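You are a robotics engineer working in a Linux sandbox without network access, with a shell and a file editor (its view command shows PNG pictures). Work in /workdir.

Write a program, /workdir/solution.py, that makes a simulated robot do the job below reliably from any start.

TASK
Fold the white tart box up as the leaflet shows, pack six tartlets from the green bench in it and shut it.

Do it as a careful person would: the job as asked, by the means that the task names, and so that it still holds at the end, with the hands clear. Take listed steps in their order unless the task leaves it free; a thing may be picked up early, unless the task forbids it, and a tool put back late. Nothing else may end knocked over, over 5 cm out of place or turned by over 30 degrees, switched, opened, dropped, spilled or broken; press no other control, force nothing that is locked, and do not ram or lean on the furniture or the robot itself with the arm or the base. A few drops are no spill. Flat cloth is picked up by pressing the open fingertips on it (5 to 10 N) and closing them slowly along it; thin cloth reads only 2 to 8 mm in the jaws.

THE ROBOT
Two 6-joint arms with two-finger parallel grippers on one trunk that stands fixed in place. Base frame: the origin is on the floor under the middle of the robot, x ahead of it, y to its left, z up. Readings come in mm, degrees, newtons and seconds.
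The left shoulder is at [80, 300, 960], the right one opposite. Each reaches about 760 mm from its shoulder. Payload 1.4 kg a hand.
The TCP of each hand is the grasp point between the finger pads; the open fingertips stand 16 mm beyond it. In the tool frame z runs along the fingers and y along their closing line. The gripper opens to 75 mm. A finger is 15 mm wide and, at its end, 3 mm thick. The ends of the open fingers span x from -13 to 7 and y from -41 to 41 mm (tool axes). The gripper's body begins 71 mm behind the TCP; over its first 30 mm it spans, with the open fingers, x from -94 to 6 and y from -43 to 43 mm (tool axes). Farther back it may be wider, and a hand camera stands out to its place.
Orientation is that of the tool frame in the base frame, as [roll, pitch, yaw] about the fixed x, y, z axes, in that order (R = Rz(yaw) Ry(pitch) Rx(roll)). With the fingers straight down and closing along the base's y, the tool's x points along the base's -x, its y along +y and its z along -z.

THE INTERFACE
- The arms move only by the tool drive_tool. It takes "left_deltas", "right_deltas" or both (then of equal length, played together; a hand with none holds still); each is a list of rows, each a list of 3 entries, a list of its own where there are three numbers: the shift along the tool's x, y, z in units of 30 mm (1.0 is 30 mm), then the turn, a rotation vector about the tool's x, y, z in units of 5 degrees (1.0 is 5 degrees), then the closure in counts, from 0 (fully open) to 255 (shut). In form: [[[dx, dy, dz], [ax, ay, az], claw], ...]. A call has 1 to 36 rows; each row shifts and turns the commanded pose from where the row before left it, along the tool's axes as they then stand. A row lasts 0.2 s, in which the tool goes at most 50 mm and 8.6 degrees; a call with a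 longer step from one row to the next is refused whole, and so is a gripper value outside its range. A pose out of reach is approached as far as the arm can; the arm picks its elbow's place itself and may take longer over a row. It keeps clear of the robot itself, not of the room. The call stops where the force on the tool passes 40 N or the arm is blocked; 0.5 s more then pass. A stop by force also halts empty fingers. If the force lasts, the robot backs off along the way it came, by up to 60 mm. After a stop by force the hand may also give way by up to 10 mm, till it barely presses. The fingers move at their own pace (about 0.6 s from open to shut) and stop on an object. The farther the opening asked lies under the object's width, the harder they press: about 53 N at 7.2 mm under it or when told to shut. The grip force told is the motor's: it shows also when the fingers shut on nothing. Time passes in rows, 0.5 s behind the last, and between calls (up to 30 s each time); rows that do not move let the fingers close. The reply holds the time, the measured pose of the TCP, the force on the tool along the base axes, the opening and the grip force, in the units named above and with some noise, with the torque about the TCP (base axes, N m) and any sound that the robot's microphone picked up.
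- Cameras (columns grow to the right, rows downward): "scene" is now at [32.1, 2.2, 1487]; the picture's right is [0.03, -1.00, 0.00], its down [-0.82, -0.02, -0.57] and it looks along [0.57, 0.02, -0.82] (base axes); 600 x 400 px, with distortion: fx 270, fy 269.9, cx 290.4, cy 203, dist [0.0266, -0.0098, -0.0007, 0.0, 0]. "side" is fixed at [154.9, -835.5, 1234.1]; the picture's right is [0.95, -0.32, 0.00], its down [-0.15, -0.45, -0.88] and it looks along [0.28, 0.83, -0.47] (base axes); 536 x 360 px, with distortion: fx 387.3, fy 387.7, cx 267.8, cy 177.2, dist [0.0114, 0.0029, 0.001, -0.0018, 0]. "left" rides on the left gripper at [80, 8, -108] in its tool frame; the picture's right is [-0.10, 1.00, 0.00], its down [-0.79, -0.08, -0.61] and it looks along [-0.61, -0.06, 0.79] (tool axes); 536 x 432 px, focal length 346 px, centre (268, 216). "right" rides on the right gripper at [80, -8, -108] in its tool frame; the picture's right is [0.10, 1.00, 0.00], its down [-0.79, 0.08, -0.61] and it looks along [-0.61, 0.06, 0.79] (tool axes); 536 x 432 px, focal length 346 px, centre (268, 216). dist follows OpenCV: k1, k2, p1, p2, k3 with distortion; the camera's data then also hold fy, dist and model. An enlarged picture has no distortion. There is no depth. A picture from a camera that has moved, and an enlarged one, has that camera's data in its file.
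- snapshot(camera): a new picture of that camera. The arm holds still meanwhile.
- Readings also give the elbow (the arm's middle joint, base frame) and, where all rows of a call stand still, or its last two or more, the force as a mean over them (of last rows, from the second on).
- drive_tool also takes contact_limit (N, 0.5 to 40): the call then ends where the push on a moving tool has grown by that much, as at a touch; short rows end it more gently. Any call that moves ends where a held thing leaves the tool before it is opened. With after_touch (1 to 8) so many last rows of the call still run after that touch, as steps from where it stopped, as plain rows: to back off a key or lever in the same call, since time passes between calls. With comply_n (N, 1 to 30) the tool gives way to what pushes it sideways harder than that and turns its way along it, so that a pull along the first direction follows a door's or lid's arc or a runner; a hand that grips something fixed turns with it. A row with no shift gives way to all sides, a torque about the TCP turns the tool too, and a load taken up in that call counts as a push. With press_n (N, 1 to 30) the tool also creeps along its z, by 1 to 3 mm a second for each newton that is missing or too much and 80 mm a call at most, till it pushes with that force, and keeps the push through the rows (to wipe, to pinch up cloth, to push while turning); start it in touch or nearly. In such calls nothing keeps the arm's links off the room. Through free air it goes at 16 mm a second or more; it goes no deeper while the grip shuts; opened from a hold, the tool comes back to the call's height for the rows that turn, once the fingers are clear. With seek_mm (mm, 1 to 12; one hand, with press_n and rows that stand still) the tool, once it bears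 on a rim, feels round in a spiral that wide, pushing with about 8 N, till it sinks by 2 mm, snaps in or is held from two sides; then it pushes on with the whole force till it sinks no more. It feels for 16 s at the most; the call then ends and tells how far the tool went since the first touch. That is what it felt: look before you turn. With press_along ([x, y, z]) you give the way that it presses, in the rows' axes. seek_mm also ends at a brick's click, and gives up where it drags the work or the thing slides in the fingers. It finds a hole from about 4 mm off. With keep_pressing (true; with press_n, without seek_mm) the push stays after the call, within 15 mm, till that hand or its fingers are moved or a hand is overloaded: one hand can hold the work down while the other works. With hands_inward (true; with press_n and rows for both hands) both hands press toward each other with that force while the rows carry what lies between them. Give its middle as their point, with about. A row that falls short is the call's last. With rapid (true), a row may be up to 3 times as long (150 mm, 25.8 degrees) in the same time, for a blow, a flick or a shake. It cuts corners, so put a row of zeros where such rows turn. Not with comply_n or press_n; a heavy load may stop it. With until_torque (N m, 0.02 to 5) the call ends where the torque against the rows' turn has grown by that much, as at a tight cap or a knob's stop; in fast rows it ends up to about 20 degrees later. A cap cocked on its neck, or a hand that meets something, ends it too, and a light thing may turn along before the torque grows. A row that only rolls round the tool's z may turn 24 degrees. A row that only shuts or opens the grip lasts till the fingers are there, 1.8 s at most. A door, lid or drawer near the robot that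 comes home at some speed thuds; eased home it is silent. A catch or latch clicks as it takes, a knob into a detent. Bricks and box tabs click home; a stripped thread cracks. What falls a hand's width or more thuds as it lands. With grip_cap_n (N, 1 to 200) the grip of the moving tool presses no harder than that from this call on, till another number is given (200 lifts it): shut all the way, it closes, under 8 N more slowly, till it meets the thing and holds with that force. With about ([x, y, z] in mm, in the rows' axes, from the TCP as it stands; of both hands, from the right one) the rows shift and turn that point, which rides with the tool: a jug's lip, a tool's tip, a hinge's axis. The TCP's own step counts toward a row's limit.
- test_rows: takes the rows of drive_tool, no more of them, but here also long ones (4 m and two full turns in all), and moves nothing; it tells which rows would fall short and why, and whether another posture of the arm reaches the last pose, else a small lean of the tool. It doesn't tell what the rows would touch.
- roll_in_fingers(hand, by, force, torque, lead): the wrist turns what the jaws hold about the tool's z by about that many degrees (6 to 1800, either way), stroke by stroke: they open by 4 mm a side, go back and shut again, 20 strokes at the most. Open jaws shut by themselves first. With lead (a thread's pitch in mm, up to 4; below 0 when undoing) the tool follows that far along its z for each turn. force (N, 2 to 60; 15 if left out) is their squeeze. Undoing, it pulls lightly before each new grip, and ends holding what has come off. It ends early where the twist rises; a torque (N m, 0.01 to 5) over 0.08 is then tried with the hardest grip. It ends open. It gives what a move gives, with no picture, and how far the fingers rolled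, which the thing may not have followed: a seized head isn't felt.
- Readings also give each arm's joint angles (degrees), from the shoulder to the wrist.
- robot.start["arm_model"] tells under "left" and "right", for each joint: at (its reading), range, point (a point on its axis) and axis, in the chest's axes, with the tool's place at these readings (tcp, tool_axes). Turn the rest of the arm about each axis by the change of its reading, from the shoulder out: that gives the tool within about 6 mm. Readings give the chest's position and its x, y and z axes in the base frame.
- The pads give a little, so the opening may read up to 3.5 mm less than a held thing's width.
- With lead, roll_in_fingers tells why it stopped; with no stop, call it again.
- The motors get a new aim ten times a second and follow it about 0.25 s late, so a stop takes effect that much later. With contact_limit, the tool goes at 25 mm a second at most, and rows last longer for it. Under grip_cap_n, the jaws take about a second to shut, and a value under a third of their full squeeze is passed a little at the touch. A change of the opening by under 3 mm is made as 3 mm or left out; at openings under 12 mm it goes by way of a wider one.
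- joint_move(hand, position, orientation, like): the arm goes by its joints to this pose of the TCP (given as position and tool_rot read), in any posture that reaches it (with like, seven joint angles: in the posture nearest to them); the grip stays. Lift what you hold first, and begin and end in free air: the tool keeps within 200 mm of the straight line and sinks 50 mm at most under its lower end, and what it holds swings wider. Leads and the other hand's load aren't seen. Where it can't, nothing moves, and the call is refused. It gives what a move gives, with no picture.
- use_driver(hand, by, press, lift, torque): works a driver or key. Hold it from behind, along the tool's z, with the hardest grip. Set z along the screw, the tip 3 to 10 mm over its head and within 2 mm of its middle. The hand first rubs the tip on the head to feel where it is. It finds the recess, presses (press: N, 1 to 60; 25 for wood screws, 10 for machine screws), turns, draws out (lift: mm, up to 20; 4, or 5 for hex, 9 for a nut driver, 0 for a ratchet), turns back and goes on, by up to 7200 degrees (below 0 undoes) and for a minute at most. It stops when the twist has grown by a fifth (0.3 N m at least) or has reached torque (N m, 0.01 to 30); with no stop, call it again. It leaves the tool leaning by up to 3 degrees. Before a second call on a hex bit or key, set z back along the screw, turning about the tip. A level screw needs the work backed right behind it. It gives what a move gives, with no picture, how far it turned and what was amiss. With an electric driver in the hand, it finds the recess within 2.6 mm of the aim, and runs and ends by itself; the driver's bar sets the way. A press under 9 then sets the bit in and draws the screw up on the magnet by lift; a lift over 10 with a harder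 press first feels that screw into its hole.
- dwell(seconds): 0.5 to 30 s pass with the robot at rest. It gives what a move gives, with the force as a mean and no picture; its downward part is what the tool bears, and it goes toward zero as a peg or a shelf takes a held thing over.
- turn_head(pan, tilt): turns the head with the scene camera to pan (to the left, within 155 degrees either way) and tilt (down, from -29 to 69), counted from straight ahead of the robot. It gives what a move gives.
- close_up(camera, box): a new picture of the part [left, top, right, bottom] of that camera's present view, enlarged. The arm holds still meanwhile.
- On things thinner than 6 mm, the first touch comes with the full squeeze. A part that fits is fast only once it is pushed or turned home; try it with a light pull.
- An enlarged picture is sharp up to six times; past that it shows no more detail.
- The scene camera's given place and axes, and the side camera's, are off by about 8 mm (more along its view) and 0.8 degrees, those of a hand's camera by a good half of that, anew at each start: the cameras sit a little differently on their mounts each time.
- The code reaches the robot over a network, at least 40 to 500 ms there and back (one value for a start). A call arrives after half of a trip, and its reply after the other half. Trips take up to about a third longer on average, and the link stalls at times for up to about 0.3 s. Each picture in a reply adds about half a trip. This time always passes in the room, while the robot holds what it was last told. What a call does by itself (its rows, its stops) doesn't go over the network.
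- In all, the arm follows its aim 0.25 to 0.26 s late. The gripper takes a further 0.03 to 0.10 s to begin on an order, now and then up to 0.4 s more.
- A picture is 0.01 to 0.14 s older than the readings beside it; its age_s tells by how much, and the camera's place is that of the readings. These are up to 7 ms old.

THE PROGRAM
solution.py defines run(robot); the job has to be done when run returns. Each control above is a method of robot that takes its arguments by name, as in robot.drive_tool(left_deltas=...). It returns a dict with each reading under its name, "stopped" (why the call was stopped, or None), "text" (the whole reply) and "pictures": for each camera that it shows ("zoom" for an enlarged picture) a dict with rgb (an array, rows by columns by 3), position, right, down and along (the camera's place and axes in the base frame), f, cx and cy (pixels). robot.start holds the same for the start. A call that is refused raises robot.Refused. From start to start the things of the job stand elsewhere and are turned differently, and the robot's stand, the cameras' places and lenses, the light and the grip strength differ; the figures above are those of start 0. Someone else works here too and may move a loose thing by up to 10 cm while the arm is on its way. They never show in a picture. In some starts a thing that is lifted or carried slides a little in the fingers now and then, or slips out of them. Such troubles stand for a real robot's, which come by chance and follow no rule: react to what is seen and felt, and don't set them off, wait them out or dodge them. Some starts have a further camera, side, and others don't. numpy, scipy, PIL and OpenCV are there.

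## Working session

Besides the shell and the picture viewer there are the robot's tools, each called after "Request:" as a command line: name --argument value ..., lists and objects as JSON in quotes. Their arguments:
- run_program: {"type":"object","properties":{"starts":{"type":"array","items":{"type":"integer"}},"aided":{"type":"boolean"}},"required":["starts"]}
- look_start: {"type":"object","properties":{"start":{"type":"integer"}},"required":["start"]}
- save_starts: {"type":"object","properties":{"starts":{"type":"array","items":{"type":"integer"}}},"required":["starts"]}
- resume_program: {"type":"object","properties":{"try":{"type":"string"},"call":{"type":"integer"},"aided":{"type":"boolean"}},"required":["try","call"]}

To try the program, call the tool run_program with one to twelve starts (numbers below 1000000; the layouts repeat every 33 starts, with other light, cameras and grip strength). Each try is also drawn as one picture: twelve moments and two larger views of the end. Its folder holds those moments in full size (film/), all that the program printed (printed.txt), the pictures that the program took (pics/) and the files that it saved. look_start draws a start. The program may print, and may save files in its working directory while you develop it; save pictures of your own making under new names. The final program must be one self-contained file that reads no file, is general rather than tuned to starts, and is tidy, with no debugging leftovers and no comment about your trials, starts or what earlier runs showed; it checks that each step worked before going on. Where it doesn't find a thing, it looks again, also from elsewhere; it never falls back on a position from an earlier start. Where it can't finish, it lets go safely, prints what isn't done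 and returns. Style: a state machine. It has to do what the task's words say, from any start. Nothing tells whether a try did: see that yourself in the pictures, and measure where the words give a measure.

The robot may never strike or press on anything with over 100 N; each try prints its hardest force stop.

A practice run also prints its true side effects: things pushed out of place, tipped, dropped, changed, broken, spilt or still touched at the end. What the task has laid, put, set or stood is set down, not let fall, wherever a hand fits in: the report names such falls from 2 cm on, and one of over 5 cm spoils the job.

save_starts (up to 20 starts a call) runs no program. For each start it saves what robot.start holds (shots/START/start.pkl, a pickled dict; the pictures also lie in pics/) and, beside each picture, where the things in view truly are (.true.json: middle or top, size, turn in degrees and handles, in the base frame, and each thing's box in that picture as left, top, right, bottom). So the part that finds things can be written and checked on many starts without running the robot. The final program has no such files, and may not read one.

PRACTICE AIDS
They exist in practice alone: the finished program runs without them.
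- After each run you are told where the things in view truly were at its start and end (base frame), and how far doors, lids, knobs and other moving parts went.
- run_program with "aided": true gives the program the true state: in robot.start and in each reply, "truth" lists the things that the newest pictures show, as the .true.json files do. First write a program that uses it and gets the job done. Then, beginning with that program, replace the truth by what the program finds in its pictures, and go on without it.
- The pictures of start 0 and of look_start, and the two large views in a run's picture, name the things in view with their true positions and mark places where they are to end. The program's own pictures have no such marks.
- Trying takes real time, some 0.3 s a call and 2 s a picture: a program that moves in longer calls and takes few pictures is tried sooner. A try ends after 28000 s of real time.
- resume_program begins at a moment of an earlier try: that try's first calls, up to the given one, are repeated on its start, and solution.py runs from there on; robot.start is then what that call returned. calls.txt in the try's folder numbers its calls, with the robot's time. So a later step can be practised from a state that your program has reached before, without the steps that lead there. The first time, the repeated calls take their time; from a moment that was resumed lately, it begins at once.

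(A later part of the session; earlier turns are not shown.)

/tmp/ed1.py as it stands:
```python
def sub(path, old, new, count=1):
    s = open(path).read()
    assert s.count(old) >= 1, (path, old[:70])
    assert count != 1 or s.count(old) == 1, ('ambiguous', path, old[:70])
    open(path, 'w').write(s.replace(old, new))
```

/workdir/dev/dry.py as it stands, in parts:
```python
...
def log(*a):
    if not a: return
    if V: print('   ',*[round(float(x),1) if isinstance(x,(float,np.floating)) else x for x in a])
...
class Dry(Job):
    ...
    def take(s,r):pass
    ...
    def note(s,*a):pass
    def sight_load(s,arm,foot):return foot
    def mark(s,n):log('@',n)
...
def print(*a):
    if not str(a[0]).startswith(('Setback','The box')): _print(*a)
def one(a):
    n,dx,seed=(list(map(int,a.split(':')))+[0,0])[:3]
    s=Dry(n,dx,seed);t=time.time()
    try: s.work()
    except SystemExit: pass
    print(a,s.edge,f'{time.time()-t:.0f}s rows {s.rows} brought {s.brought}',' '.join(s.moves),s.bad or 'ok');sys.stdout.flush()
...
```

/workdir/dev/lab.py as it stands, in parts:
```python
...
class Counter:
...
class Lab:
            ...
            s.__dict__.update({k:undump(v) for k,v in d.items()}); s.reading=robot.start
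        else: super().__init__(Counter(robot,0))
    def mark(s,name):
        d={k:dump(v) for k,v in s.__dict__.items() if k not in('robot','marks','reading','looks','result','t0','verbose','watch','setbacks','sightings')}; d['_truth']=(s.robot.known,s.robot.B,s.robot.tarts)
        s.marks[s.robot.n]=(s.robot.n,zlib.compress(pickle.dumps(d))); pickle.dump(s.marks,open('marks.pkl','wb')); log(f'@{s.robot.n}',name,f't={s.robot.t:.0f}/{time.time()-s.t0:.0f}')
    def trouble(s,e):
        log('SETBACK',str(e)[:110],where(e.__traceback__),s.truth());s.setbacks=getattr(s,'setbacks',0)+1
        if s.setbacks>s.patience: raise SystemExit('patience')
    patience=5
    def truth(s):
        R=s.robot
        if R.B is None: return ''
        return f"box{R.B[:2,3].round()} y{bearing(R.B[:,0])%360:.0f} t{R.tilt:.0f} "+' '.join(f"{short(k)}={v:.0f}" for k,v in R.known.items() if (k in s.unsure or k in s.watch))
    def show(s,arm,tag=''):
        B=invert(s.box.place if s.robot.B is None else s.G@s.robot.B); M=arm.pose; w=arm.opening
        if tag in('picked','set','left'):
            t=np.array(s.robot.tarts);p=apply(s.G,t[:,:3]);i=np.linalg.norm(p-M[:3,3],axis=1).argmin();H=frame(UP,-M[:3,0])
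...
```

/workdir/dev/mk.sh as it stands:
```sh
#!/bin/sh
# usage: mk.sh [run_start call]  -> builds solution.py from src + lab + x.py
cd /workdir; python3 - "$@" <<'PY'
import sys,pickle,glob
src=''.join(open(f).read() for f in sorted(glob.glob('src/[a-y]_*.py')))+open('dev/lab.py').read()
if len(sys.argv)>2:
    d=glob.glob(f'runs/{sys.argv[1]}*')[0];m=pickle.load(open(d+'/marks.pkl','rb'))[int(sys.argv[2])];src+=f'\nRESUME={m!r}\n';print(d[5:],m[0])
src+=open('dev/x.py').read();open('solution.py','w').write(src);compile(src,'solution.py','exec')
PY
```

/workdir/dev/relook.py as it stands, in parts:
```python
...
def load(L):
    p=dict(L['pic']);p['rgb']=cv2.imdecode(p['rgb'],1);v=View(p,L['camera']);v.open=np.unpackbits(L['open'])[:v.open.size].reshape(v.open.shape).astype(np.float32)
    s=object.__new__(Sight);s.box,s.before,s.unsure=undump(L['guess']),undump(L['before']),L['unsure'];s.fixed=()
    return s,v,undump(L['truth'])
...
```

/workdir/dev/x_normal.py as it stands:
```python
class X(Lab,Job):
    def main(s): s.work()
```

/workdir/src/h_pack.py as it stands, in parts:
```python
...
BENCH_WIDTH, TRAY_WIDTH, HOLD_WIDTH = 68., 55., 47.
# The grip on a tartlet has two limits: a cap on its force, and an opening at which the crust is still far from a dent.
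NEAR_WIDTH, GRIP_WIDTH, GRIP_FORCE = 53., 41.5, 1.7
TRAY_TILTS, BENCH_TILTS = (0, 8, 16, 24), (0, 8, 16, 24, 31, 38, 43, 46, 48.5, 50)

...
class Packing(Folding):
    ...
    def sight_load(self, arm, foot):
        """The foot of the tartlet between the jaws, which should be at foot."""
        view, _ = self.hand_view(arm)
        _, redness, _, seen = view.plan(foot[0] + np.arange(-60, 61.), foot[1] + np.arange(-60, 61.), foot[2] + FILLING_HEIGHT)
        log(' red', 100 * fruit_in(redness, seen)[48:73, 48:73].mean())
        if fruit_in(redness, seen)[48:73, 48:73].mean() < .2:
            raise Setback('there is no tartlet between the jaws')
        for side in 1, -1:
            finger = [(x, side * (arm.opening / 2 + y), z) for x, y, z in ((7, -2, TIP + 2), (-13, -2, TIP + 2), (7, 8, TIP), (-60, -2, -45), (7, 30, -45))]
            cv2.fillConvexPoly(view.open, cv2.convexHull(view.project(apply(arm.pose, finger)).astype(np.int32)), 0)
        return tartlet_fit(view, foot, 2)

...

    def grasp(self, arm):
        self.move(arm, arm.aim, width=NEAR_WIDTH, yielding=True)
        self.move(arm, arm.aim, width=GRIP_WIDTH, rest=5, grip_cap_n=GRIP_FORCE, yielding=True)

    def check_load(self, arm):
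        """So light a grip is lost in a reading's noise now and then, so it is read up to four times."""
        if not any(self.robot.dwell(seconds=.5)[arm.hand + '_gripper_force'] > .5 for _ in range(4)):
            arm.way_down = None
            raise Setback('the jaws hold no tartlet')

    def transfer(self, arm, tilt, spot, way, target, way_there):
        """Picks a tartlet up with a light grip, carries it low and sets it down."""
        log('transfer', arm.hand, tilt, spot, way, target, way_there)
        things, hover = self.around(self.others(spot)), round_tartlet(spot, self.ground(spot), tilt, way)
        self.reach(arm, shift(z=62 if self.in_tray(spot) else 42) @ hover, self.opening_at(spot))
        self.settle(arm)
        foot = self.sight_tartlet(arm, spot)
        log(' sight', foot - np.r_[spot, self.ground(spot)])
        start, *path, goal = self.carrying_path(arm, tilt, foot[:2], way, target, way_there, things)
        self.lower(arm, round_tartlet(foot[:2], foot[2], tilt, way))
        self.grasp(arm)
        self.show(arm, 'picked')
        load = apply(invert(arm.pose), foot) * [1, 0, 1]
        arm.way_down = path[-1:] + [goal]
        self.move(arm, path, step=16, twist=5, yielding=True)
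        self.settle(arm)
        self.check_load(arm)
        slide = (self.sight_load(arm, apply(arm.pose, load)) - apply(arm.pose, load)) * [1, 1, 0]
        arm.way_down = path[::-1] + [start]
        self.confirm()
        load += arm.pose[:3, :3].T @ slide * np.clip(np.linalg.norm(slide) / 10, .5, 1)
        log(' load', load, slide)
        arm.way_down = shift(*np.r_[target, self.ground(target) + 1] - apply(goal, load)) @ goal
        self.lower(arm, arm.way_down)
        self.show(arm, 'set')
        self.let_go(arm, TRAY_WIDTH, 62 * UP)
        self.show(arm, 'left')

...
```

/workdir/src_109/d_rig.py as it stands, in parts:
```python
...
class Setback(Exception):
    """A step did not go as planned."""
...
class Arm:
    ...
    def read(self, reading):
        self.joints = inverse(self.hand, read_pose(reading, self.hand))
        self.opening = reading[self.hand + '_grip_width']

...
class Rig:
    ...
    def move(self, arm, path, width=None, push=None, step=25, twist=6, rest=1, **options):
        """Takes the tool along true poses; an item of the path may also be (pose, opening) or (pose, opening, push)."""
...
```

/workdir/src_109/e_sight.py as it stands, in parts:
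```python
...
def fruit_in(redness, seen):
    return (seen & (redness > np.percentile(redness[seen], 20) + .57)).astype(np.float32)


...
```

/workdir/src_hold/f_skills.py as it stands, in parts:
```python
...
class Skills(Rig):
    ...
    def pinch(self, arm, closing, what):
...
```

```bash
cd /workdir && python3 - <<'E'
import pickle,glob,numpy as np
np.set_printoptions(precision=1,suppress=True,linewidth=220)
for d in sorted(glob.glob('runs/109_*')):
    o=pickle.load(open(d+'/pinch.pkl','rb'))
    for n,i,pr,fin in o:
        if any(t>3.3 or w<A-3 or g>5 for A,st,t,w,g in pr) or fin[1]>5 or fin[0]<pr[-1][3]-1.5: print(d[-3:],n,i,' | '.join(f'{A} s{st} {t:.1f} w{w} g{g}' for A,st,t,w,g in pr),np.array(fin))
E
```

```text
102 0 8 46.6 s0 2.4 w46.3 g0.6 | 45.9 s0 2.0 w44.0 g1.4 [41.6  2.8  1.4  0. ]
102 4 11 46.6 s0 2.4 w46.3 g0.2 | 45.9 s0 2.0 w46.3 g0.6 | 45.2 s0 3.5 w45.4 g1.0 [45.4  1.1  7.1  5. ]
104 1 9 46.6 s0 1.4 w38.7 g10.2 [37.5  8.   9.2  7. ]
105 4 0 46.6 s0 2.3 w46.2 g0.1 | 45.9 s0 1.9 w44.0 g2.1 [42.2  2.6  3.1  2. ]
105 5 6 46.6 s0 2.3 w46.6 g0.0 | 45.9 s0 1.9 w45.6 g0.6 | 45.2 s0 3.3 w36.7 g7.3 [35.2 10.   4.1  2. ]
108 2 5 46.6 s0 1.6 w39.4 g12.0 [38.4  5.1  6.4  5. ]
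108 2 7 46.6 s0 6.3 w46.8 g0.5 | 45.9 s0 1.2 w45.9 g0.3 | 45.2 s3 1.8 w45.0 g1.1 [45.   0.8  5.1  4. ]
108 5 2 46.6 s0 1.4 w39.1 g10.4 [38.8  4.6  6.2  4. ]
108 5 3 46.6 s0 6.3 w46.8 g0.4 | 45.9 s0 1.7 w45.9 g0.8 [45.9  0.5  7.6  7. ]
111 0 11 46.6 s0 1.6 w46.9 g0.0 | 45.9 s0 2.0 w45.9 g0.0 | 45.2 s0 1.9 w45.0 g0.0 | 44.5 s0 1.9 w45.0 g0.0 | 43.8 s0 6.2 w44.0 g1.2 [44.   0.3  1.8  0. ]
111 0 13 46.6 s0 1.8 w46.1 g0.1 | 45.9 s0 1.4 w46.1 g0.1 | 45.2 s0 1.4 w45.1 g0.0 | 44.5 s0 1.9 w44.2 g0.5 | 43.8 s0 2.1 w43.4 g9.4 [44.2  0.7  8.2  0. ]
111 1 6 46.6 s4 2.4 w46.7 g0.5 | 45.9 s3 1.6 w45.0 g3.4 [44.2  8.8 11.8  0. ]
111 1 8 46.6 s0 1.8 w44.8 g1.3 [43.2  1.1  9.9  9. ]
111 3 0 46.6 s0 2.4 w46.6 g0.0 | 45.9 s3 2.1 w45.9 g0.3 | 45.2 s0 2.2 w46.1 g14.3 [45.8  2.   1.4  0. ]
111 3 13 46.6 s0 1.8 w47.0 g0.1 | 45.9 s0 1.4 w44.0 g1.0 [42.2  1.4  4.6  4. ]
111 4 4 46.6 s0 1.8 w46.2 g0.1 | 45.9 s0 1.4 w43.8 g1.0 [42.2  1.3  5.7  4. ]
111 4 9 46.6 s0 2.3 w46.2 g0.5 | 45.9 s0 1.5 w43.7 g1.9 [41.9  1.5  4.   1. ]
111 5 0 46.6 s4 2.4 w46.4 g0.0 | 45.9 s0 1.9 w45.6 g0.1 | 45.2 s0 1.9 w43.7 g0.6 | 44.5 s3 2.2 w42.7 g2.2 [41.1  2.2  4.7  3. ]
111 5 2 46.6 s0 2.3 w46.2 g0.1 | 45.9 s0 1.4 w44.0 g2.0 [42.2  1.9  8.4  7. ]
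```

```bash
cd /workdir && python3 - <<'E'
import pickle,glob,numpy as np
np.set_printoptions(precision=1,suppress=True,linewidth=220)
from collections import Counter
for d in sorted(glob.glob('runs/109_*')):
    o=pickle.load(open(d+'/pinch.pkl','rb'))
    a=np.array([pr[0] for n,i,pr,fin in o])
    print(d[-3:],sorted(Counter(np.round(a[:,2],1).tolist()).items()))
    print('    short:',' '.join(f'{t:.1f}:{w}/{g}' for A,st,t,w,g in a[a[:,2]<np.percentile(a[:,2],12)+.01]))
E
sed -n 1,45p dev/x_pinch106.py | cut -c1-200; ls runs/107_start101/*.pkl
```

```text
102 [(1.7, 1), (1.9, 5), (2.0, 2), (2.1, 1), (2.2, 2), (2.3, 4), (2.4, 24), (2.5, 10), (2.6, 7), (2.7, 4), (2.8, 3)]
    short: 2.0:46.8/0.0 1.9:47.0/0.0 1.9:46.5/0.0 1.9:46.6/0.0 2.0:46.6/0.2 1.9:45.1/2.6 1.9:46.9/0.0 1.7:46.6/0.0
104 [(1.4, 2), (1.5, 1), (1.6, 5), (1.7, 5), (1.8, 2), (1.9, 3), (2.0, 1), (2.1, 15), (2.2, 9), (2.3, 16), (2.4, 11), (2.5, 5)]
    short: 1.7:46.6/0.9 1.7:45.2/1.1 1.6:46.5/0.8 1.4:38.7/10.2 1.4:46.6/0.3 1.7:44.6/1.1 1.6:44.9/1.6 1.5:44.9/1.0 1.6:44.9/1.7 1.6:46.4/0.6 1.7:44.5/1.8 1.7:46.8/1.3 1.6:47.1/1.4
105 [(1.6, 4), (1.7, 1), (1.8, 7), (1.9, 11), (2.0, 6), (2.1, 3), (2.3, 24), (2.4, 14), (2.5, 8), (2.6, 8), (2.7, 2), (2.8, 2)]
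    short: 1.8:45.1/1.5 1.8:46.2/0.1 1.6:46.2/0.4 1.8:46.2/0.6 1.8:45.2/1.3 1.7:45.6/1.8 1.6:46.2/1.1 1.6:46.4/0.9 1.8:46.8/0.9 1.6:46.6/0.0 1.8:46.6/0.1 1.8:46.6/0.0
107 [(1.6, 3), (1.7, 1), (1.8, 6), (1.9, 4), (2.0, 6), (2.1, 2), (2.2, 10), (2.3, 18), (2.4, 12), (2.5, 15), (2.6, 7), (2.7, 4), (2.8, 1), (2.9, 1)]
    short: 1.8:46.5/0.9 1.9:46.8/0.6 1.7:45.0/1.7 1.8:46.8/0.1 1.6:46.8/0.5 1.9:47.0/0.1 1.9:45.0/1.4 1.9:46.8/0.1 1.8:45.0/1.9 1.6:46.5/0.6 1.8:45.0/1.3 1.6:46.5/0.5 1.8:46.5/0.8 1.8:46.5/0.7
108 [(1.4, 8), (1.6, 10), (1.7, 2), (1.8, 4), (1.9, 3), (2.0, 3), (2.1, 18), (2.2, 4), (2.3, 9), (2.4, 5), (2.5, 5), (2.6, 2), (6.3, 2)]
    short: 1.4:44.6/1.4 1.4:46.5/0.9 1.6:45.0/1.4 1.6:39.4/12.0 1.6:47.1/0.1 1.4:46.8/0.3 1.4:46.2/1.0 1.6:46.2/0.3 1.6:46.8/0.0 1.4:45.0/2.0 1.6:45.0/1.5 1.6:46.8/0.1 1.6:46.5/0.1 1.6:46.8/0.8 1.4:39.1/10.4 1.4:44.6/1.3 1.4:46.5/0.5 1.6:46.2/1.0
109 [(1.6, 2), (1.7, 2), (1.8, 3), (1.9, 2), (2.0, 3), (2.1, 3), (2.2, 7), (2.3, 13), (2.4, 20), (2.5, 25), (2.6, 9), (2.7, 1)]
    short: 1.8:46.3/0.6 1.9:45.2/1.4 1.7:45.0/1.5 2.0:46.3/1.0 1.9:45.0/1.5 2.0:45.5/1.1 1.8:46.5/0.1 2.0:45.0/1.5 1.8:45.2/2.3 1.6:45.0/1.9 1.7:44.7/1.5 1.6:45.0/1.9
111 [(1.6, 11), (1.8, 14), (1.9, 1), (2.0, 6), (2.1, 5), (2.2, 4), (2.3, 21), (2.4, 9), (2.5, 15), (2.6, 3), (2.8, 1)]
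    short: 1.6:46.2/0.2 1.6:46.9/0.0 1.6:46.7/0.1 1.6:46.6/1.4 1.6:45.0/1.3 1.6:46.7/0.0 1.6:46.2/0.9 1.6:46.6/1.7 1.6:46.4/0.3 1.6:46.2/0.4 1.6:46.1/0.1
class X(Lab,Job):
    def raw(s,arm,widths,dz=0,**kw):
        rows=[row(np.eye(4),shift(z=dz),w) for w in widths]; t=s.reading['time']
        s.take(s.robot._r.drive_tool(**{arm.hand+'_deltas':rows},**kw)); st=s.reading['stopped']; arm.width=widths[-1]
        arm.command=arm.command@shift(z=dz*len(rows)); g=s.reading[arm.hand+'_gripper_force']
        if st:
            for each in s.left,s.right: each.command,each.adrift=read_pose(s.reading,each.hand),True
        first=(int(re.search(r'[0-9]+',st)[0]) if st else 0,s.reading['time']-t,arm.opening,g)
        s.take(s.robot._r.dwell(seconds=.8))
        return first+(arm.opening,s.reading[arm.hand+'_gripper_force'])
    def main(s):
        for _ in range(3):
            try: s.survey(); break
            except Setback: pass
        s.observe()
        dice=np.random.default_rng(1); out=[]; aim=44.2
        for n,spot in enumerate(list(s.tartlets)):
            things=s.around(s.others(spot)); plans=[]
            for arm in s.left,s.right:
                for tilt in (0,8,16,24):
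                    room,way=s.plan_hold(arm,spot,tilt,68,things)
                    if room>4: plans.append((min(room,8)-tilt/30,len(plans),arm,tilt,way))
            if not plans: continue
            _,_,arm,tilt,way=max(plans)
            try:
                s.reach(arm,shift(z=42)@round_tartlet(spot,BENCH,tilt,way),68); s.settle(arm)
                foot=s.sight_tartlet(arm,spot); T=round_tartlet(foot[:2],foot[2],tilt,way); s.lower(arm,T)
                for i in range(40):
                    v='abcde'[(i+n)%5]
                    P=round_tartlet(foot[:2],foot[2],tilt,way+dice.uniform(-14,14))
                    if joint_room(arm.solve(P))<2: P=T
                    s.move(arm,[(arm.aim,60)]*2+[P,P,(P,48.7),(P,48.7),(P,48.7)],rest=0,yielding=True,grip_cap_n=200)
                    r=(s.raw(arm,[aim]*2) if v=='a' else s.raw(arm,[aim],-.3) if v=='b' else s.raw(arm,[aim,aim+1.3,aim+1.3],-.1) if v=='c' else
                       s.raw(arm,[aim]*6,-.1) if v=='d' else s.raw(arm,[0],grip_cap_n=2.5))
                    out.append((v,n,i,*r)); pickle.dump(out,open('pinch.pkl','wb'))
                    if v=='e': arm.width=60
                s.let_go(arm,60,62*UP); s.park(arm)
            except Setback as e:
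                log('setback',e); s.recover(); s.park(arm)
        r=s.robot._r.snapshot(camera='scene'); log([t for t in r.get('truth',[]) if t['name'].startswith('tartlet')])
runs/107_start101/looks.pkl
runs/107_start101/pinch.pkl
```

```bash
cd /workdir && python3 - <<'E'
import pickle,glob,numpy as np
np.set_printoptions(precision=1,suppress=True,linewidth=220)
o=pickle.load(open('runs/107_start101/pinch.pkl','rb'));print(o[:2])
for d in sorted(glob.glob('runs/107_*')):
    o=pickle.load(open(d+'/pinch.pkl','rb'))
    print(d[-3:],len(o),[ln for ln in open(d+'/printed.txt').read().split('\n') if 'broken' in ln][:1])
    for r in o:
        v=[float(x) for x in r if isinstance(x,(int,float,np.floating))]
        if any(30<x<41.5 for x in v[2:]) or any(6<v[k+1]<40 for k in range(2,len(v)-1) if 30<v[k]<50): print('   ',np.array(v))
o=pickle.load(open('runs/106_start9/pinch.pkl','rb'));print(o[:1])
for d in sorted(glob.glob('runs/106_*')):
    for r in pickle.load(open(d+'/pinch.pkl','rb')):
        if r[0]!='e' and (min(r[5],r[7])<41 or max(r[6],r[8])>6): print(d[-3:],r[0],np.array(r[1:]))
E
```

```text
[(0, 0, 44.4, 2.2, 44.4, 2.5), (0, 1, 44.8, 2.3, 44.8, 1.3)]
101 56 []
102 70 []
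104 70 []
    [ 0.   8.  40.9 30.4 44.6  0.8]
105 84 []
    [ 1.   9.  45.1 12.5 44.2  0.8]
    [ 3.  10.  36.2  9.5 44.4  0.7]
107 84 []
108 70 []
109 84 []
110 71 []
111 84 []
112 70 []
    [ 5.   6.  45.  12.4 43.7  0.8]
[('c', 2, 0, 0, 1.4000000000000057, 45.6, 1.1, 45.6, 1.5)]
t12 c [ 0.  12.   0.   1.9 46.7 10.5 45.6  0.8]
t12 c [ 2.  10.   0.   2.1 41.  27.2 45.6  1.1]
t12 c [ 3.  19.   0.   2.1 41.8 31.3 45.2  0.4]
t12 b [ 5.  11.   1.   1.8 44.5  0.6 41.8 27.9]
rt3 a [ 2.   3.   0.   1.7 38.1 17.8 44.2  0.2]
rt3 c [ 4.   3.   0.   1.7 40.4 22.7 45.4  0.7]
rt3 b [ 4.  22.   1.   0.8 40.4  6.7 44.4  1.3]
rt3 b [ 5.   1.   1.   1.5 44.9  1.6 44.2 12.1]
rt5 a [ 2.   8.   0.   1.7 37.4 15.2 41.1  2.5]
rt9 c [ 3.  14.   0.   2.2 43.6 35.9 45.6  0.9]
rt9 a [ 5.  35.   0.   1.3 42.4  0.9 43.2 11.5]
```

```bash
cd /workdir && cat > /tmp/e.py <<'E'
exec(open('/tmp/ed1.py').read())
s=open('src/h_pack.py').read()
a=s.index('    def grasp(self, arm):');b=s.index('    def transfer(self')
s=s[:a]+'''    def grip_force(self, arm):
        self.take(self.robot.dwell(seconds=.5))
        return self.reading[arm.hand + '_gripper_force']

    def grasp(self, arm):
        """Closes the jaws to ever narrower openings till they just feel the crust. They take no small steps, so each comes from a wider one."""
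        for width in GRIP_WIDTHS:
            self.move(arm, arm.aim, width=width + 3.6, yielding=True)
            self.move(arm, arm.aim, width=width, rest=0, yielding=True)
            force = np.mean([self.grip_force(arm) - CRUST_STIFFNESS * (width - arm.opening) for _ in range(2)])
            log('  probe', width, arm.opening, force)
            if force > .6:
                return
        if force < .3:
            raise Setback('the jaws feel no tartlet')

'''+s[b:]
open('src/h_pack.py','w').write(s)
sub('src/h_pack.py','''# The grip on a tartlet has two limits: a cap on its force, and an opening at which the crust is still far from a dent.
NEAR_WIDTH, GRIP_WIDTH, GRIP_FORCE = 53., 41.5, 1.7
''','''# A tartlet is held by a set opening, at which its crust presses back with about a newton: a cap on the force would be passed at the touch.
GRIP_WIDTHS, CRUST_STIFFNESS = (46.6, 45.9, 45.2, 44.5, 43.8), .8
''')
sub('src/h_pack.py','''        self.check_load(arm)
''','')
sub('src/h_pack.py','''        if fruit_in(redness, seen)[48:73, 48:73].mean() < .2:
''','''        if fruit_in(redness, seen)[48:73, 48:73].mean() < .2 or not any(self.grip_force(arm) > .35 for _ in range(5)):
''')
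E
python3 /tmp/e.py && cp dev/x_normal.py dev/x.py && sh dev/mk.sh && sed -i 's/    def sight_load(s,arm,foot):return foot/    def sight_load(s,arm,foot):return foot\n    def grip_force(s,arm):return 1./' dev/dry.py && timeout 500 python3 dev/dry.py 0 4
```

```text
0 298 41s rows 3804 brought 2 r24 l8 l24 l24b r16 l24 l24b r0 ok
4 338 51s rows 4136 brought 5 r24 l24 l16 l0b r16 l38b r0 l50b r0 ok
```

```bash
cd /workdir && sed -i 's/    patience=5/    patience=9/' dev/lab.py && sh dev/mk.sh && cat dev/f.sh
```

```text
#!/bin/sh
# f.sh run_start from-regex to-regex [grep -v]
cd /workdir; sed 's/  */ /g; s/\[ /[/g; s/ \]/]/g; s/\.\([] ]\)/\1/g; s/ t0//; s/tips //' runs/$1/log.txt | awk -v a="$2" -v b="$3" '$0~a{p=1} p{print} p&&$0~b{exit}' | grep -v -E "^ conf|!! right hand would|!! left hand would${4:+|$4}" | cut -c1-${W:-160}
```

Request:
run_program --starts '[20,21,22,23,24,25,26,27,28,29,30,31]' --aided true

```text
start 20: the program ran to its end; ended at 2237 s after 1078 calls; force stops 1, the hardest at 40 N; side effects: tartlet is still touched; picture: runs/111_start20/film.png
truly, at the start (base frame, mm): white tart box middle [458.0, -296.0, 751.0], turned -178.0 degrees; tartlet middle [408.0, -56.0, 760.0], turned -93.0 degrees; white tart box inside top [458.0, -298.0, 753.0], turned -178.0 degrees; tartlet middle [490.0, 55.0, 760.0], turned 30.0 degrees; tartlet middle [698.0, 8.0, 760.0], turned 101.0 degrees; tartlet middle [614.0, -30.0, 760.0], turned 68.0 degrees; tartlet middle [402.0, 28.0, 760.0], turned -18.0 degrees; tartlet middle [480.0, -27.0, 760.0], turned -6.0 degrees; white tart box right front ear middle [327.0, -195.0, 751.0], turned to -0.0 degrees (shut 90.0, open 0.0); white tart box right side middle [330.0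, -300.0, 751.0], turned to 0.0 degrees (shut 90.0, open 0.0); white tart box wall top middle [455.0, -165.0, 751.0], turned to -0.0 degrees (shut 90.0, open 0.0); white tart box front wall middle [455.0, -192.0, 751.0], turned to -0.0 degrees (shut 90.0, open 0.0); white tart box inner wall middle [454.0, -137.0, 751.0], turned to -0.0 degrees (shut 90.0, open 0.0); white tart box right back ear middle [333.0, -403.0, 751.0], turned to 0.0 degrees (shut 90.0, open 0.0); white tart box back wall middle [461.0, -400.0, 751.0], turned to -0.0 degrees (shut 90.0, open 0.0); white tart box left front ear middle [584.0, -188.0, 751.0], turned to -0.0 degrees (shut 90.0, open 0.0)
truly, at the end (base frame, mm): white tart box middle [417.0, -141.0, 751.0], turned 178.0 degrees; tartlet middle [474.0, -119.0, 763.0], turned -144.0 degrees; white tart box inside top [417.0, -143.0, 753.0], turned 178.0 degrees; tartlet middle [361.0, -115.0, 763.0], turned 36.0 degrees; tartlet middle [359.0, -168.0, 763.0], turned -144.0 degrees; tartlet middle [472.0, -177.0, 763.0], turned -93.0 degrees; tartlet middle [418.0, -176.0, 763.0], turned 102.0 degrees; tartlet middle [341.0, 3.0, 778.0], turned 77.0 degrees; white tart box right front ear middle [345.0, -63.0, 776.0], turned to 89.6 degrees (shut 90.0, open 0.0); white tart box front wall middle [420.0, -62.0, 776.0], turned to 89.6 degrees (shut 90.0, open 0.0); white tart box wall top middle [420.0, -66.0, 801.0], turned to 76.8 degrees (shut 90.0, open 0.0); white tart box inner wall middle [420.0, -69.0, 778.0], turned to 102.1 degrees (shut 90.0, open 0.0); white tart box right side middle [313.0, -138.0, 776.0], turned to 89.2 degrees (shut 90.0, open 0.0); white tart box left front ear middle [494.0, -68.0, 775.0], turned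 to 89.6 degrees (shut 90.0, open 0.0); white tart box lid flap middle [410.0, -382.0, 879.0], turned to 66.4 degrees (shut 90.0, open 0.0); white tart box right lid wing middle [313.0, -313.0, 836.0], turned to 92.4 degrees (shut 90.0, open 0.0)
truly, parts that move: white tart box right front ear turns from 90 (shut) to 0 (open) degrees: -0 at the start, -11.6 to 149.5 on the way, 89.6 at the end; white tart box right side turns from 90 (shut) to 0 (open) degrees: 0 at the start, 0 to 141.6 on the way, 89.2 at the end; white tart box wall top turns from 90 (shut) to 0 (open) degrees: -0 at the start, -0.5 to 81.2 on the way, 76.8 at the end; white tart box front wall turns from 90 (shut) to 0 (open) degrees: -0 at the start, -4.4 to 90.7 on the way, 89.6 at the end; white tart box inner wall turns from 90 (shut) to 0 (open) degrees: -0 at the start, -0 to 126.8 on the way, 102.1 at the end; white tart box right back ear turns from 90 (shut) to 0 (open) degrees: 0 at the start, -11.8 to 154.6 on the way, 89.1 at the end; white tart box back wall turns from 90 (shut) to 0 (open) degrees: -0 at the start, -1.3 to 83.7 on the way, 33.6 at the end; white tart box left front ear turns from 90 (shut) to 0 (open) degrees: -0 at the start, -27.8 to 147.6 on the way, 89.6 at the end
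Setback in folding the near side: stopped in row 6 (right hand): the force on the tool passed its limit at 40 N (the readings are from after the stop); the commanded pose is now the measured one
Setback in packing the six tartlets: there is no clear way for the tartlet
Setback in packing the six tartlets: there is no clear way for the tartlet
Setback in packing the six tartlets: there is no clear way for the tartlet
Setback in packing the six tartlets: there is no clear way for the tartlet
Setback in packing the six tartlets: there is no clear way for the tartlet
Setback in packing the six tartlets: there is no clear way for the tartlet
Setback in packing the six tartlets: there is no clear way for the tartlet
Setback in packing the six tartlets: a pose is out of reach
Setback in packing the six tartlets: there is no tartlet between the jaws

start 21: the program ran to its end; ended at 1523 s after 923 calls; force stops 0; side effects: none; picture: runs/111_start21/film.png
truly, at the start (base frame, mm): white tart box middle [347.0, -173.0, 751.0], turned -165.0 degrees; tartlet middle [279.0, 185.0, 760.0], turned -25.0 degrees; white tart box inside top [348.0, -175.0, 753.0], turned -165.0 degrees; tartlet middle [447.0, 67.0, 760.0], turned 47.0 degrees; tartlet middle [352.0, 76.0, 760.0], turned -15.0 degrees; tartlet middle [556.0, 112.0, 760.0], turned 143.0 degrees; tartlet middle [383.0, 179.0, 760.0], turned 40.0 degrees; tartlet middle [244.0, 44.0, 760.0], turned -79.0 degrees; white tart box front wall middle [320.0, -73.0, 751.0], turned to -0.0 degrees (shut 90.0, open 0.0); white tart box wall top middle [313.0, -46.0, 751.0], turned to -0.0 degrees (shut 90.0, open 0.0); white tart box inner wall middle [306.0, -20.0, 751.0], turned to -0.0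 degrees (shut 90.0, open 0.0); white tart box right front ear middle [196.0, -106.0, 751.0], turned to -0.0 degrees (shut 90.0, open 0.0); white tart box right side middle [223.0, -207.0, 751.0], turned to 0.0 degrees (shut 90.0, open 0.0); white tart box left front ear middle [444.0, -39.0, 751.0], turned to -0.0 degrees (shut 90.0, open 0.0); white tart box left side middle [472.0, -140.0, 751.0], turned to 0.0 degrees (shut 90.0, open 0.0); white tart box back wall middle [374.0, -274.0, 751.0], turned to -0.0 degrees (shut 90.0, open 0.0)
truly, at the end (base frame, mm): white tart box middle [397.0, -139.0, 751.0], turned 173.0 degrees; tartlet middle [392.0, -169.0, 763.0], turned 170.0 degrees; white tart box inside top [397.0, -141.0, 753.0], turned 173.0 degrees; tartlet middle [451.0, -176.0, 763.0], turned 20.0 degrees; tartlet middle [453.0, -121.0, 763.0], turned -17.0 degrees; tartlet middle [344.0, -103.0, 763.0], turned -25.0 degrees; tartlet middle [337.0, -159.0, 763.0], turned -37.0 degrees; tartlet middle [401.0, -111.0, 763.0], turned 164.0 degrees; blue cooling block middle [225.0, 745.0, 785.0], turned 0.0 degrees; forked post middle [270.0, -780.0, 793.0], turned -90.0 degrees; white tart box right back ear middle [312.0, -206.0, 776.0], turned to 89.4 degrees (shut 90.0, open 0.0); white tart box back wall middle [387.0, -219.0, 776.0], turned to 87.5 degrees (shut 90.0, open 0.0); apple ring middle [373.0, -756.0, 760.0], turned -90.0 degrees; white tart box left back ear middle [463.0, -224.0, 775.0], turned to 89.5 degrees (shut 90.0, open 0.0); white tart box right lid wing middle [298.0, -132.0, 779.0], turned to 92.0 degrees (shut 90.0, open 0.0); white tart box right side middle [293.0, -127.0, 776.0], turned to 89.5 degrees (shut 90.0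, open 0.0)
truly, parts that move: white tart box front wall turns from 90 (shut) to 0 (open) degrees: -0 at the start, -1.3 to 90.7 on the way, 89.5 at the end; white tart box wall top turns from 90 (shut) to 0 (open) degrees: -0 at the start, -0.6 to 85.4 on the way, 81.1 at the end; white tart box inner wall turns from 90 (shut) to 0 (open) degrees: -0 at the start, -0 to 126.6 on the way, 98 at the end; white tart box right front ear turns from 90 (shut) to 0 (open) degrees: -0 at the start, -3.9 to 149.6 on the way, 89.6 at the end; white tart box right side turns from 90 (shut) to 0 (open) degrees: 0 at the start, 0 to 137.2 on the way, 89.5 at the end; white tart box left front ear turns from 90 (shut) to 0 (open) degrees: -0 at the start, -30.2 to 148.8 on the way, 89.6 at the end; white tart box left side turns from 90 (shut) to 0 (open) degrees: 0 at the start, 0 to 148.6 on the way, 91.5 at the end; white tart box back wall turns from 90 (shut) to 0 (open) degrees: -0 at the start, -1.2 to 90.6 on the way, 87.5 at the end
The box is folded, packed and shut.

start 22: the program ran to its end; ended at 2093 s after 1062 calls; force stops 0; side effects: none; picture: runs/111_start22/film.png
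truly, at the start (base frame, mm): white tart box middle [397.0, -199.0, 751.0], turned 178.0 degrees; tartlet middle [388.0, 116.0, 760.0], turned 20.0 degrees; white tart box inside top [397.0, -201.0, 753.0], turned 178.0 degrees; tartlet middle [529.0, 120.0, 760.0], turned 119.0 degrees; tartlet middle [309.0, 122.0, 760.0], turned -65.0 degrees; tartlet middle [470.0, 25.0, 760.0], turned 70.0 degrees; tartlet middle [390.0, 25.0, 760.0], turned -10.0 degrees; tartlet middle [250.0, 13.0, 760.0], turned -114.0 degrees; white tart box inner wall middle [401.0, -40.0, 751.0], turned to -0.0 degrees (shut 90.0, open 0.0); white tart box right front ear middle [271.0, -91.0, 751.0], turned to -0.0 degrees (shut 90.0, open 0.0); white tart box right side middle [268.0, -195.0, 751.0], turned to 0.0 degrees (shut 90.0, open 0.0); white tart box wall top middle [401.0, -67.0, 751.0], turned to -0.0 degrees (shut 90.0, open 0.0); white tart box front wall middle [400.0, -95.0, 751.0], turned to -0.0 degrees (shut 90.0, open 0.0); white tart box right back ear middle [266.0, -299.0, 751.0], turned to 0.0 degrees (shut 90.0, open 0.0); white tart box back wall middle [394.0, -303.0, 751.0], turned to -0.0 degrees (shut 90.0, open 0.0); white tart box left front ear middle [528.0, -98.0, 751.0], turned to -0.0 degrees (shut 90.0, open 0.0)
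truly, at the end (base frame, mm): white tart box middle [412.0, -144.0, 751.0], turned 175.0 degrees; tartlet middle [352.0, -167.0, 763.0], turned 5.0 degrees; white tart box inside top [412.0, -146.0, 753.0], turned 175.0 degrees; tartlet middle [414.0, -177.0, 763.0], turned -135.0 degrees; tartlet middle [466.0, -183.0, 763.0], turned -135.0 degrees; tartlet middle [469.0, -125.0, 763.0], turned -122.0 degrees; tartlet middle [360.0, -112.0, 763.0], turned 10.0 degrees; tartlet middle [416.0, -117.0, 763.0], turned 149.0 degrees; blue cooling block middle [225.0, 695.0, 785.0], turned 0.0 degrees; white tart box right back ear middle [329.0, -213.0, 776.0], turned to 89.4 degrees (shut 90.0, open 0.0); white tart box back wall middle [405.0, -224.0, 776.0], turned to 87.5 degrees (shut 90.0, open 0.0); forked post middle [270.0, -830.0, 793.0], turned -90.0 degrees; apple ring middle [373.0, -805.0, 760.0], turned -90.0 degrees; white tart box left back ear middle [481.0, -227.0, 776.0], turned to 89.5 degrees (shut 90.0, open 0.0); white tart box right lid wing middle [313.0, -139.0, 780.0], turned to 91.8 degrees (shut 90.0, open 0.0); white tart box right side middle [308.0, -135.0, 776.0], turned to 89.4 degrees (shut 90.0, open 0.0)
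truly, parts that move: white tart box inner wall turns from 90 (shut) to 0 (open) degrees: -0 at the start, -0 to 126.3 on the way, 103.4 at the end; white tart box right front ear turns from 90 (shut) to 0 (open) degrees: -0 at the start, -6.7 to 149.2 on the way, 89.6 at the end; white tart box right side turns from 90 (shut) to 0 (open) degrees: 0 at the start, 0 to 139 on the way, 89.4 at the end; white tart box wall top turns from 90 (shut) to 0 (open) degrees: -0 at the start, -0.3 to 81.6 on the way, 75.5 at the end; white tart box front wall turns from 90 (shut) to 0 (open) degrees: -0 at the start, -3 to 90.6 on the way, 89.6 at the end; white tart box right back ear turns from 90 (shut) to 0 (open) degrees: 0 at the start, -6.8 to 155 on the way, 89.4 at the end; white tart box back wall turns from 90 (shut) to 0 (open) degrees: -0 at the start, -0.8 to 90.6 on the way, 87.5 at the end; white tart box left front ear turns from 90 (shut) to 0 (open) degrees: -0 at the start, -32.4 to 140.4 on the way, 89.6 at the end
The box is folded, packed and shut.

start 23: the program ran to its end; ended at 1609 s after 983 calls; force stops 0; side effects: none; picture: runs/111_start23/film.png
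truly, at the start (base frame, mm): white tart box middle [460.0, -276.0, 751.0], turned 159.0 degrees; tartlet middle [367.0, -27.0, 760.0], turned -78.0 degrees; white tart box inside top [460.0, -278.0, 753.0], turned 159.0 degrees; tartlet middle [656.0, 30.0, 760.0], turned 52.0 degrees; tartlet middle [488.0, 136.0, 760.0], turned 32.0 degrees; tartlet middle [577.0, 144.0, 760.0], turned 115.0 degrees; tartlet middle [468.0, 28.0, 760.0], turned -1.0 degrees; tartlet middle [407.0, 137.0, 760.0], turned -72.0 degrees; white tart box right front ear middle [379.0, -131.0, 751.0], turned to -0.0 degrees (shut 90.0, open 0.0); white tart box right side middle [340.0, -229.0, 751.0], turned to 0.0 degrees (shut 90.0, open 0.0); white tart box right back ear middle [303.0, -325.0, 751.0], turned to 0.0 degrees (shut 90.0, open 0.0); white tart box front wall middle [498.0, -179.0, 751.0], turned to -0.0 degrees (shut 90.0, open 0.0); white tart box wall top middle [508.0, -153.0, 751.0], turned to -0.0 degrees (shut 90.0, open 0.0); blue cooling block middle [325.0, 695.0, 785.0], turned 0.0 degrees; white tart box inner wall middle [518.0, -128.0, 751.0], turned to -0.0 degrees (shut 90.0, open 0.0); white tart box back wall middle [423.0, -373.0, 751.0], turned to -0.0 degrees (shut 90.0, open 0.0)
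truly, at the end (base frame, mm): white tart box middle [402.0, -135.0, 751.0], turned 174.0 degrees; tartlet middle [341.0, -159.0, 763.0], turned -75.0 degrees; white tart box inside top [402.0, -136.0, 753.0], turned 174.0 degrees; tartlet middle [455.0, -173.0, 763.0], turned -26.0 degrees; tartlet middle [462.0, -116.0, 763.0], turned -39.0 degrees; tartlet middle [350.0, -103.0, 763.0], turned -51.0 degrees; tartlet middle [405.0, -107.0, 763.0], turned 132.0 degrees; tartlet middle [402.0, -167.0, 763.0], turned -26.0 degrees; blue cooling block middle [325.0, 695.0, 785.0], turned 0.0 degrees; white tart box right back ear middle [318.0, -202.0, 776.0], turned to 89.4 degrees (shut 90.0, open 0.0); white tart box back wall middle [394.0, -214.0, 776.0], turned to 87.5 degrees (shut 90.0, open 0.0); white carrier base middle [120.0, 800.0, 805.0], turned 0.0 degrees; white tart box left back ear middle [470.0, -218.0, 776.0], turned to 89.5 degrees (shut 90.0, open 0.0); forked post middle [370.0, -830.0, 793.0], turned -90.0 degrees; white tart box right lid wing middle [303.0, -129.0, 780.0], turned to 90.9 degrees (shut 90.0, open 0.0); white tart box right side middle [298.0, -124.0, 776.0], turned to 89.4 degrees (shut 90.0, open 0.0)
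truly, parts that move: white tart box right front ear turns from 90 (shut) to 0 (open) degrees: -0 at the start, -0.1 to 149.6 on the way, 89.6 at the end; white tart box right side turns from 90 (shut) to 0 (open) degrees: 0 at the start, 0 to 133.7 on the way, 89.4 at the end; white tart box right back ear turns from 90 (shut) to 0 (open) degrees: 0 at the start, -0.2 to 154.3 on the way, 89.4 at the end; white tart box front wall turns from 90 (shut) to 0 (open) degrees: -0 at the start, -1 to 90.6 on the way, 89.6 at the end; white tart box wall top turns from 90 (shut) to 0 (open) degrees: -0 at the start, -0.4 to 80.6 on the way, 75.2 at the end; white tart box inner wall turns from 90 (shut) to 0 (open) degrees: -0 at the start, -0 to 126.4 on the way, 103.7 at the end; white tart box back wall turns from 90 (shut) to 0 (open) degrees: -0 at the start, -1.1 to 90.6 on the way, 87.5 at the end; white tart box right lid wing turns from 90 (shut) to 0 (open) degrees: 0 at the start, -0.1 to 153.9 on the way, 90.9 at the end
Setback in packing the six tartlets: stopped in row 3 (left hand): the held thing left the tool; the commanded pose is now the measured one
The box is folded, packed and shut.

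start 24: the program ran to its end; ended at 1883 s after 1104 calls; force stops 0; side effects: none; picture: runs/111_start24/film.png
truly, at the start (base frame, mm): white tart box middle [460.0, -276.0, 751.0], turned -180.0 degrees; tartlet middle [546.0, 127.0, 760.0], turned 106.0 degrees; white tart box inside top [460.0, -278.0, 753.0], turned -180.0 degrees; tartlet middle [482.0, 30.0, 760.0], turned -1.0 degrees; tartlet middle [466.0, 151.0, 760.0], turned 57.0 degrees; tartlet middle [403.0, 13.0, 760.0], turned -86.0 degrees; tartlet middle [377.0, 146.0, 760.0], turned -41.0 degrees; tartlet middle [583.0, -54.0, 760.0], turned 56.0 degrees; white tart box right front ear middle [331.0, -172.0, 751.0], turned to -0.0 degrees (shut 90.0, open 0.0); white tart box right side middle [331.0, -277.0, 751.0], turned to 0.0 degrees (shut 90.0, open 0.0); white tart box front wall middle [459.0, -172.0, 751.0], turned to -0.0 degrees (shut 90.0, open 0.0); white tart box wall top middle [459.0, -144.0, 751.0], turned to -0.0 degrees (shut 90.0, open 0.0); white tart box inner wall middle [459.0, -117.0, 751.0], turned to -0.0 degrees (shut 90.0, open 0.0); white tart box right back ear middle [332.0, -380.0, 751.0], turned to 0.0 degrees (shut 90.0, open 0.0); white tart box back wall middle [461.0, -380.0, 751.0], turned to -0.0 degrees (shut 90.0, open 0.0); blue cooling block middle [325.0, 695.0, 785.0], turned 0.0 degrees
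truly, at the end (base frame, mm): white tart box middle [410.0, -170.0, 751.0], turned 175.0 degrees; tartlet middle [352.0, -203.0, 763.0], turned 49.0 degrees; white tart box inside top [410.0, -171.0, 753.0], turned 175.0 degrees; tartlet middle [412.0, -144.0, 763.0], turned -46.0 degrees; tartlet middle [408.0, -204.0, 763.0], turned 13.0 degrees; tartlet middle [461.0, -207.0, 763.0], turned -103.0 degrees; tartlet middle [357.0, -142.0, 763.0], turned 81.0 degrees; tartlet middle [468.0, -152.0, 763.0], turned 54.0 degrees; blue cooling block middle [325.0, 695.0, 785.0], turned 0.0 degrees; white tart box right back ear middle [327.0, -239.0, 776.0], turned to 89.5 degrees (shut 90.0, open 0.0); white tart box back wall middle [403.0, -250.0, 776.0], turned to 87.5 degrees (shut 90.0, open 0.0); white tart box right lid wing middle [311.0, -165.0, 781.0], turned to 91.2 degrees (shut 90.0, open 0.0); white tart box left back ear middle [479.0, -252.0, 775.0], turned to 89.5 degrees (shut 90.0, open 0.0); white tart box right side middle [306.0, -161.0, 776.0], turned to 89.3 degrees (shut 90.0, open 0.0); white tart box lid middle [409.0, -177.0, 800.0], turned to 92.9 degrees (shut 90.0, open 0.0); white carrier base middle [120.0, 800.0, 805.0], turned 0.0 degrees
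truly, parts that move: white tart box right front ear turns from 90 (shut) to 0 (open) degrees: -0 at the start, -0.2 to 149.6 on the way, 89.6 at the end; white tart box right side turns from 90 (shut) to 0 (open) degrees: 0 at the start, 0 to 133.9 on the way, 89.3 at the end; white tart box front wall turns from 90 (shut) to 0 (open) degrees: -0 at the start, -0.7 to 90.6 on the way, 89.5 at the end; white tart box wall top turns from 90 (shut) to 0 (open) degrees: -0 at the start, -0.4 to 84.6 on the way, 78.5 at the end; white tart box inner wall turns from 90 (shut) to 0 (open) degrees: -0 at the start, -0 to 125.9 on the way, 100.5 at the end; white tart box right back ear turns from 90 (shut) to 0 (open) degrees: 0 at the start, -0.6 to 153.7 on the way, 89.5 at the end; white tart box back wall turns from 90 (shut) to 0 (open) degrees: -0 at the start, -0.9 to 90.6 on the way, 87.5 at the end; white tart box right lid wing turns from 90 (shut) to 0 (open) degrees: 0 at the start, 0 to 154.5 on the way, 91.2 at the end
Setback in folding the flap: the jaws did not close on the wall
The box is folded, packed and shut.

start 25: the program ran to its end; ended at 1893 s after 982 calls; force stops 0; side effects: none; picture: runs/111_start25/film.png
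truly, at the start (base frame, mm): white tart box middle [497.0, -205.0, 751.0], turned 143.0 degrees; tartlet middle [515.0, 36.0, 760.0], turned -2.0 degrees; white tart box inside top [496.0, -206.0, 753.0], turned 143.0 degrees; tartlet middle [602.0, 52.0, 760.0], turned 53.0 degrees; tartlet middle [538.0, 147.0, 760.0], turned 54.0 degrees; tartlet middle [641.0, 152.0, 760.0], turned 98.0 degrees; tartlet middle [435.0, 43.0, 760.0], turned -88.0 degrees; tartlet middle [426.0, 135.0, 760.0], turned -14.0 degrees; white tart box right back ear middle [333.0, -210.0, 751.0], turned to 0.0 degrees (shut 90.0, open 0.0); white tart box right side middle [395.0, -127.0, 751.0], turned to 0.0 degrees (shut 90.0, open 0.0); white tart box right lid wing middle [280.0, -298.0, 751.0], turned to 0.0 degrees (shut 90.0, open 0.0); white tart box right front ear middle [458.0, -43.0, 751.0], turned to -0.0 degrees (shut 90.0, open 0.0); white tart box back wall middle [435.0, -288.0, 751.0], turned to -0.0 degrees (shut 90.0, open 0.0); white tart box lid middle [376.0, -366.0, 751.0], turned to -0.0 degrees (shut 90.0, open 0.0); white tart box front wall middle [560.0, -121.0, 751.0], turned to -0.0 degrees (shut 90.0, open 0.0); white tart box wall top middle [576.0, -99.0, 751.0], turned to -0.0 degrees (shut 90.0, open 0.0)
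truly, at the end (base frame, mm): white tart box middle [441.0, -132.0, 751.0], turned 177.0 degrees; tartlet middle [382.0, -159.0, 763.0], turned -167.0 degrees; white tart box inside top [441.0, -134.0, 753.0], turned 177.0 degrees; tartlet middle [497.0, -166.0, 763.0], turned -85.0 degrees; tartlet middle [383.0, -102.0, 763.0], turned -89.0 degrees; tartlet middle [497.0, -109.0, 763.0], turned -93.0 degrees; tartlet middle [444.0, -107.0, 763.0], turned 76.0 degrees; tartlet middle [439.0, -165.0, 763.0], turned 17.0 degrees; blue cooling block middle [375.0, 745.0, 785.0], turned 0.0 degrees; white tart box right back ear middle [361.0, -204.0, 776.0], turned to 89.5 degrees (shut 90.0, open 0.0); forked post middle [420.0, -780.0, 793.0], turned -90.0 degrees; white tart box back wall middle [437.0, -212.0, 776.0], turned to 87.4 degrees (shut 90.0, open 0.0); white tart box right lid wing middle [342.0, -131.0, 782.0], turned to 92.0 degrees (shut 90.0, open 0.0); white tart box right side middle [337.0, -127.0, 776.0], turned to 90.7 degrees (shut 90.0, open 0.0); apple ring middle [523.0, -756.0, 760.0], turned -90.0 degrees; white tart box left back ear middle [513.0, -212.0, 776.0], turned to 89.4 degrees (shut 90.0, open 0.0)
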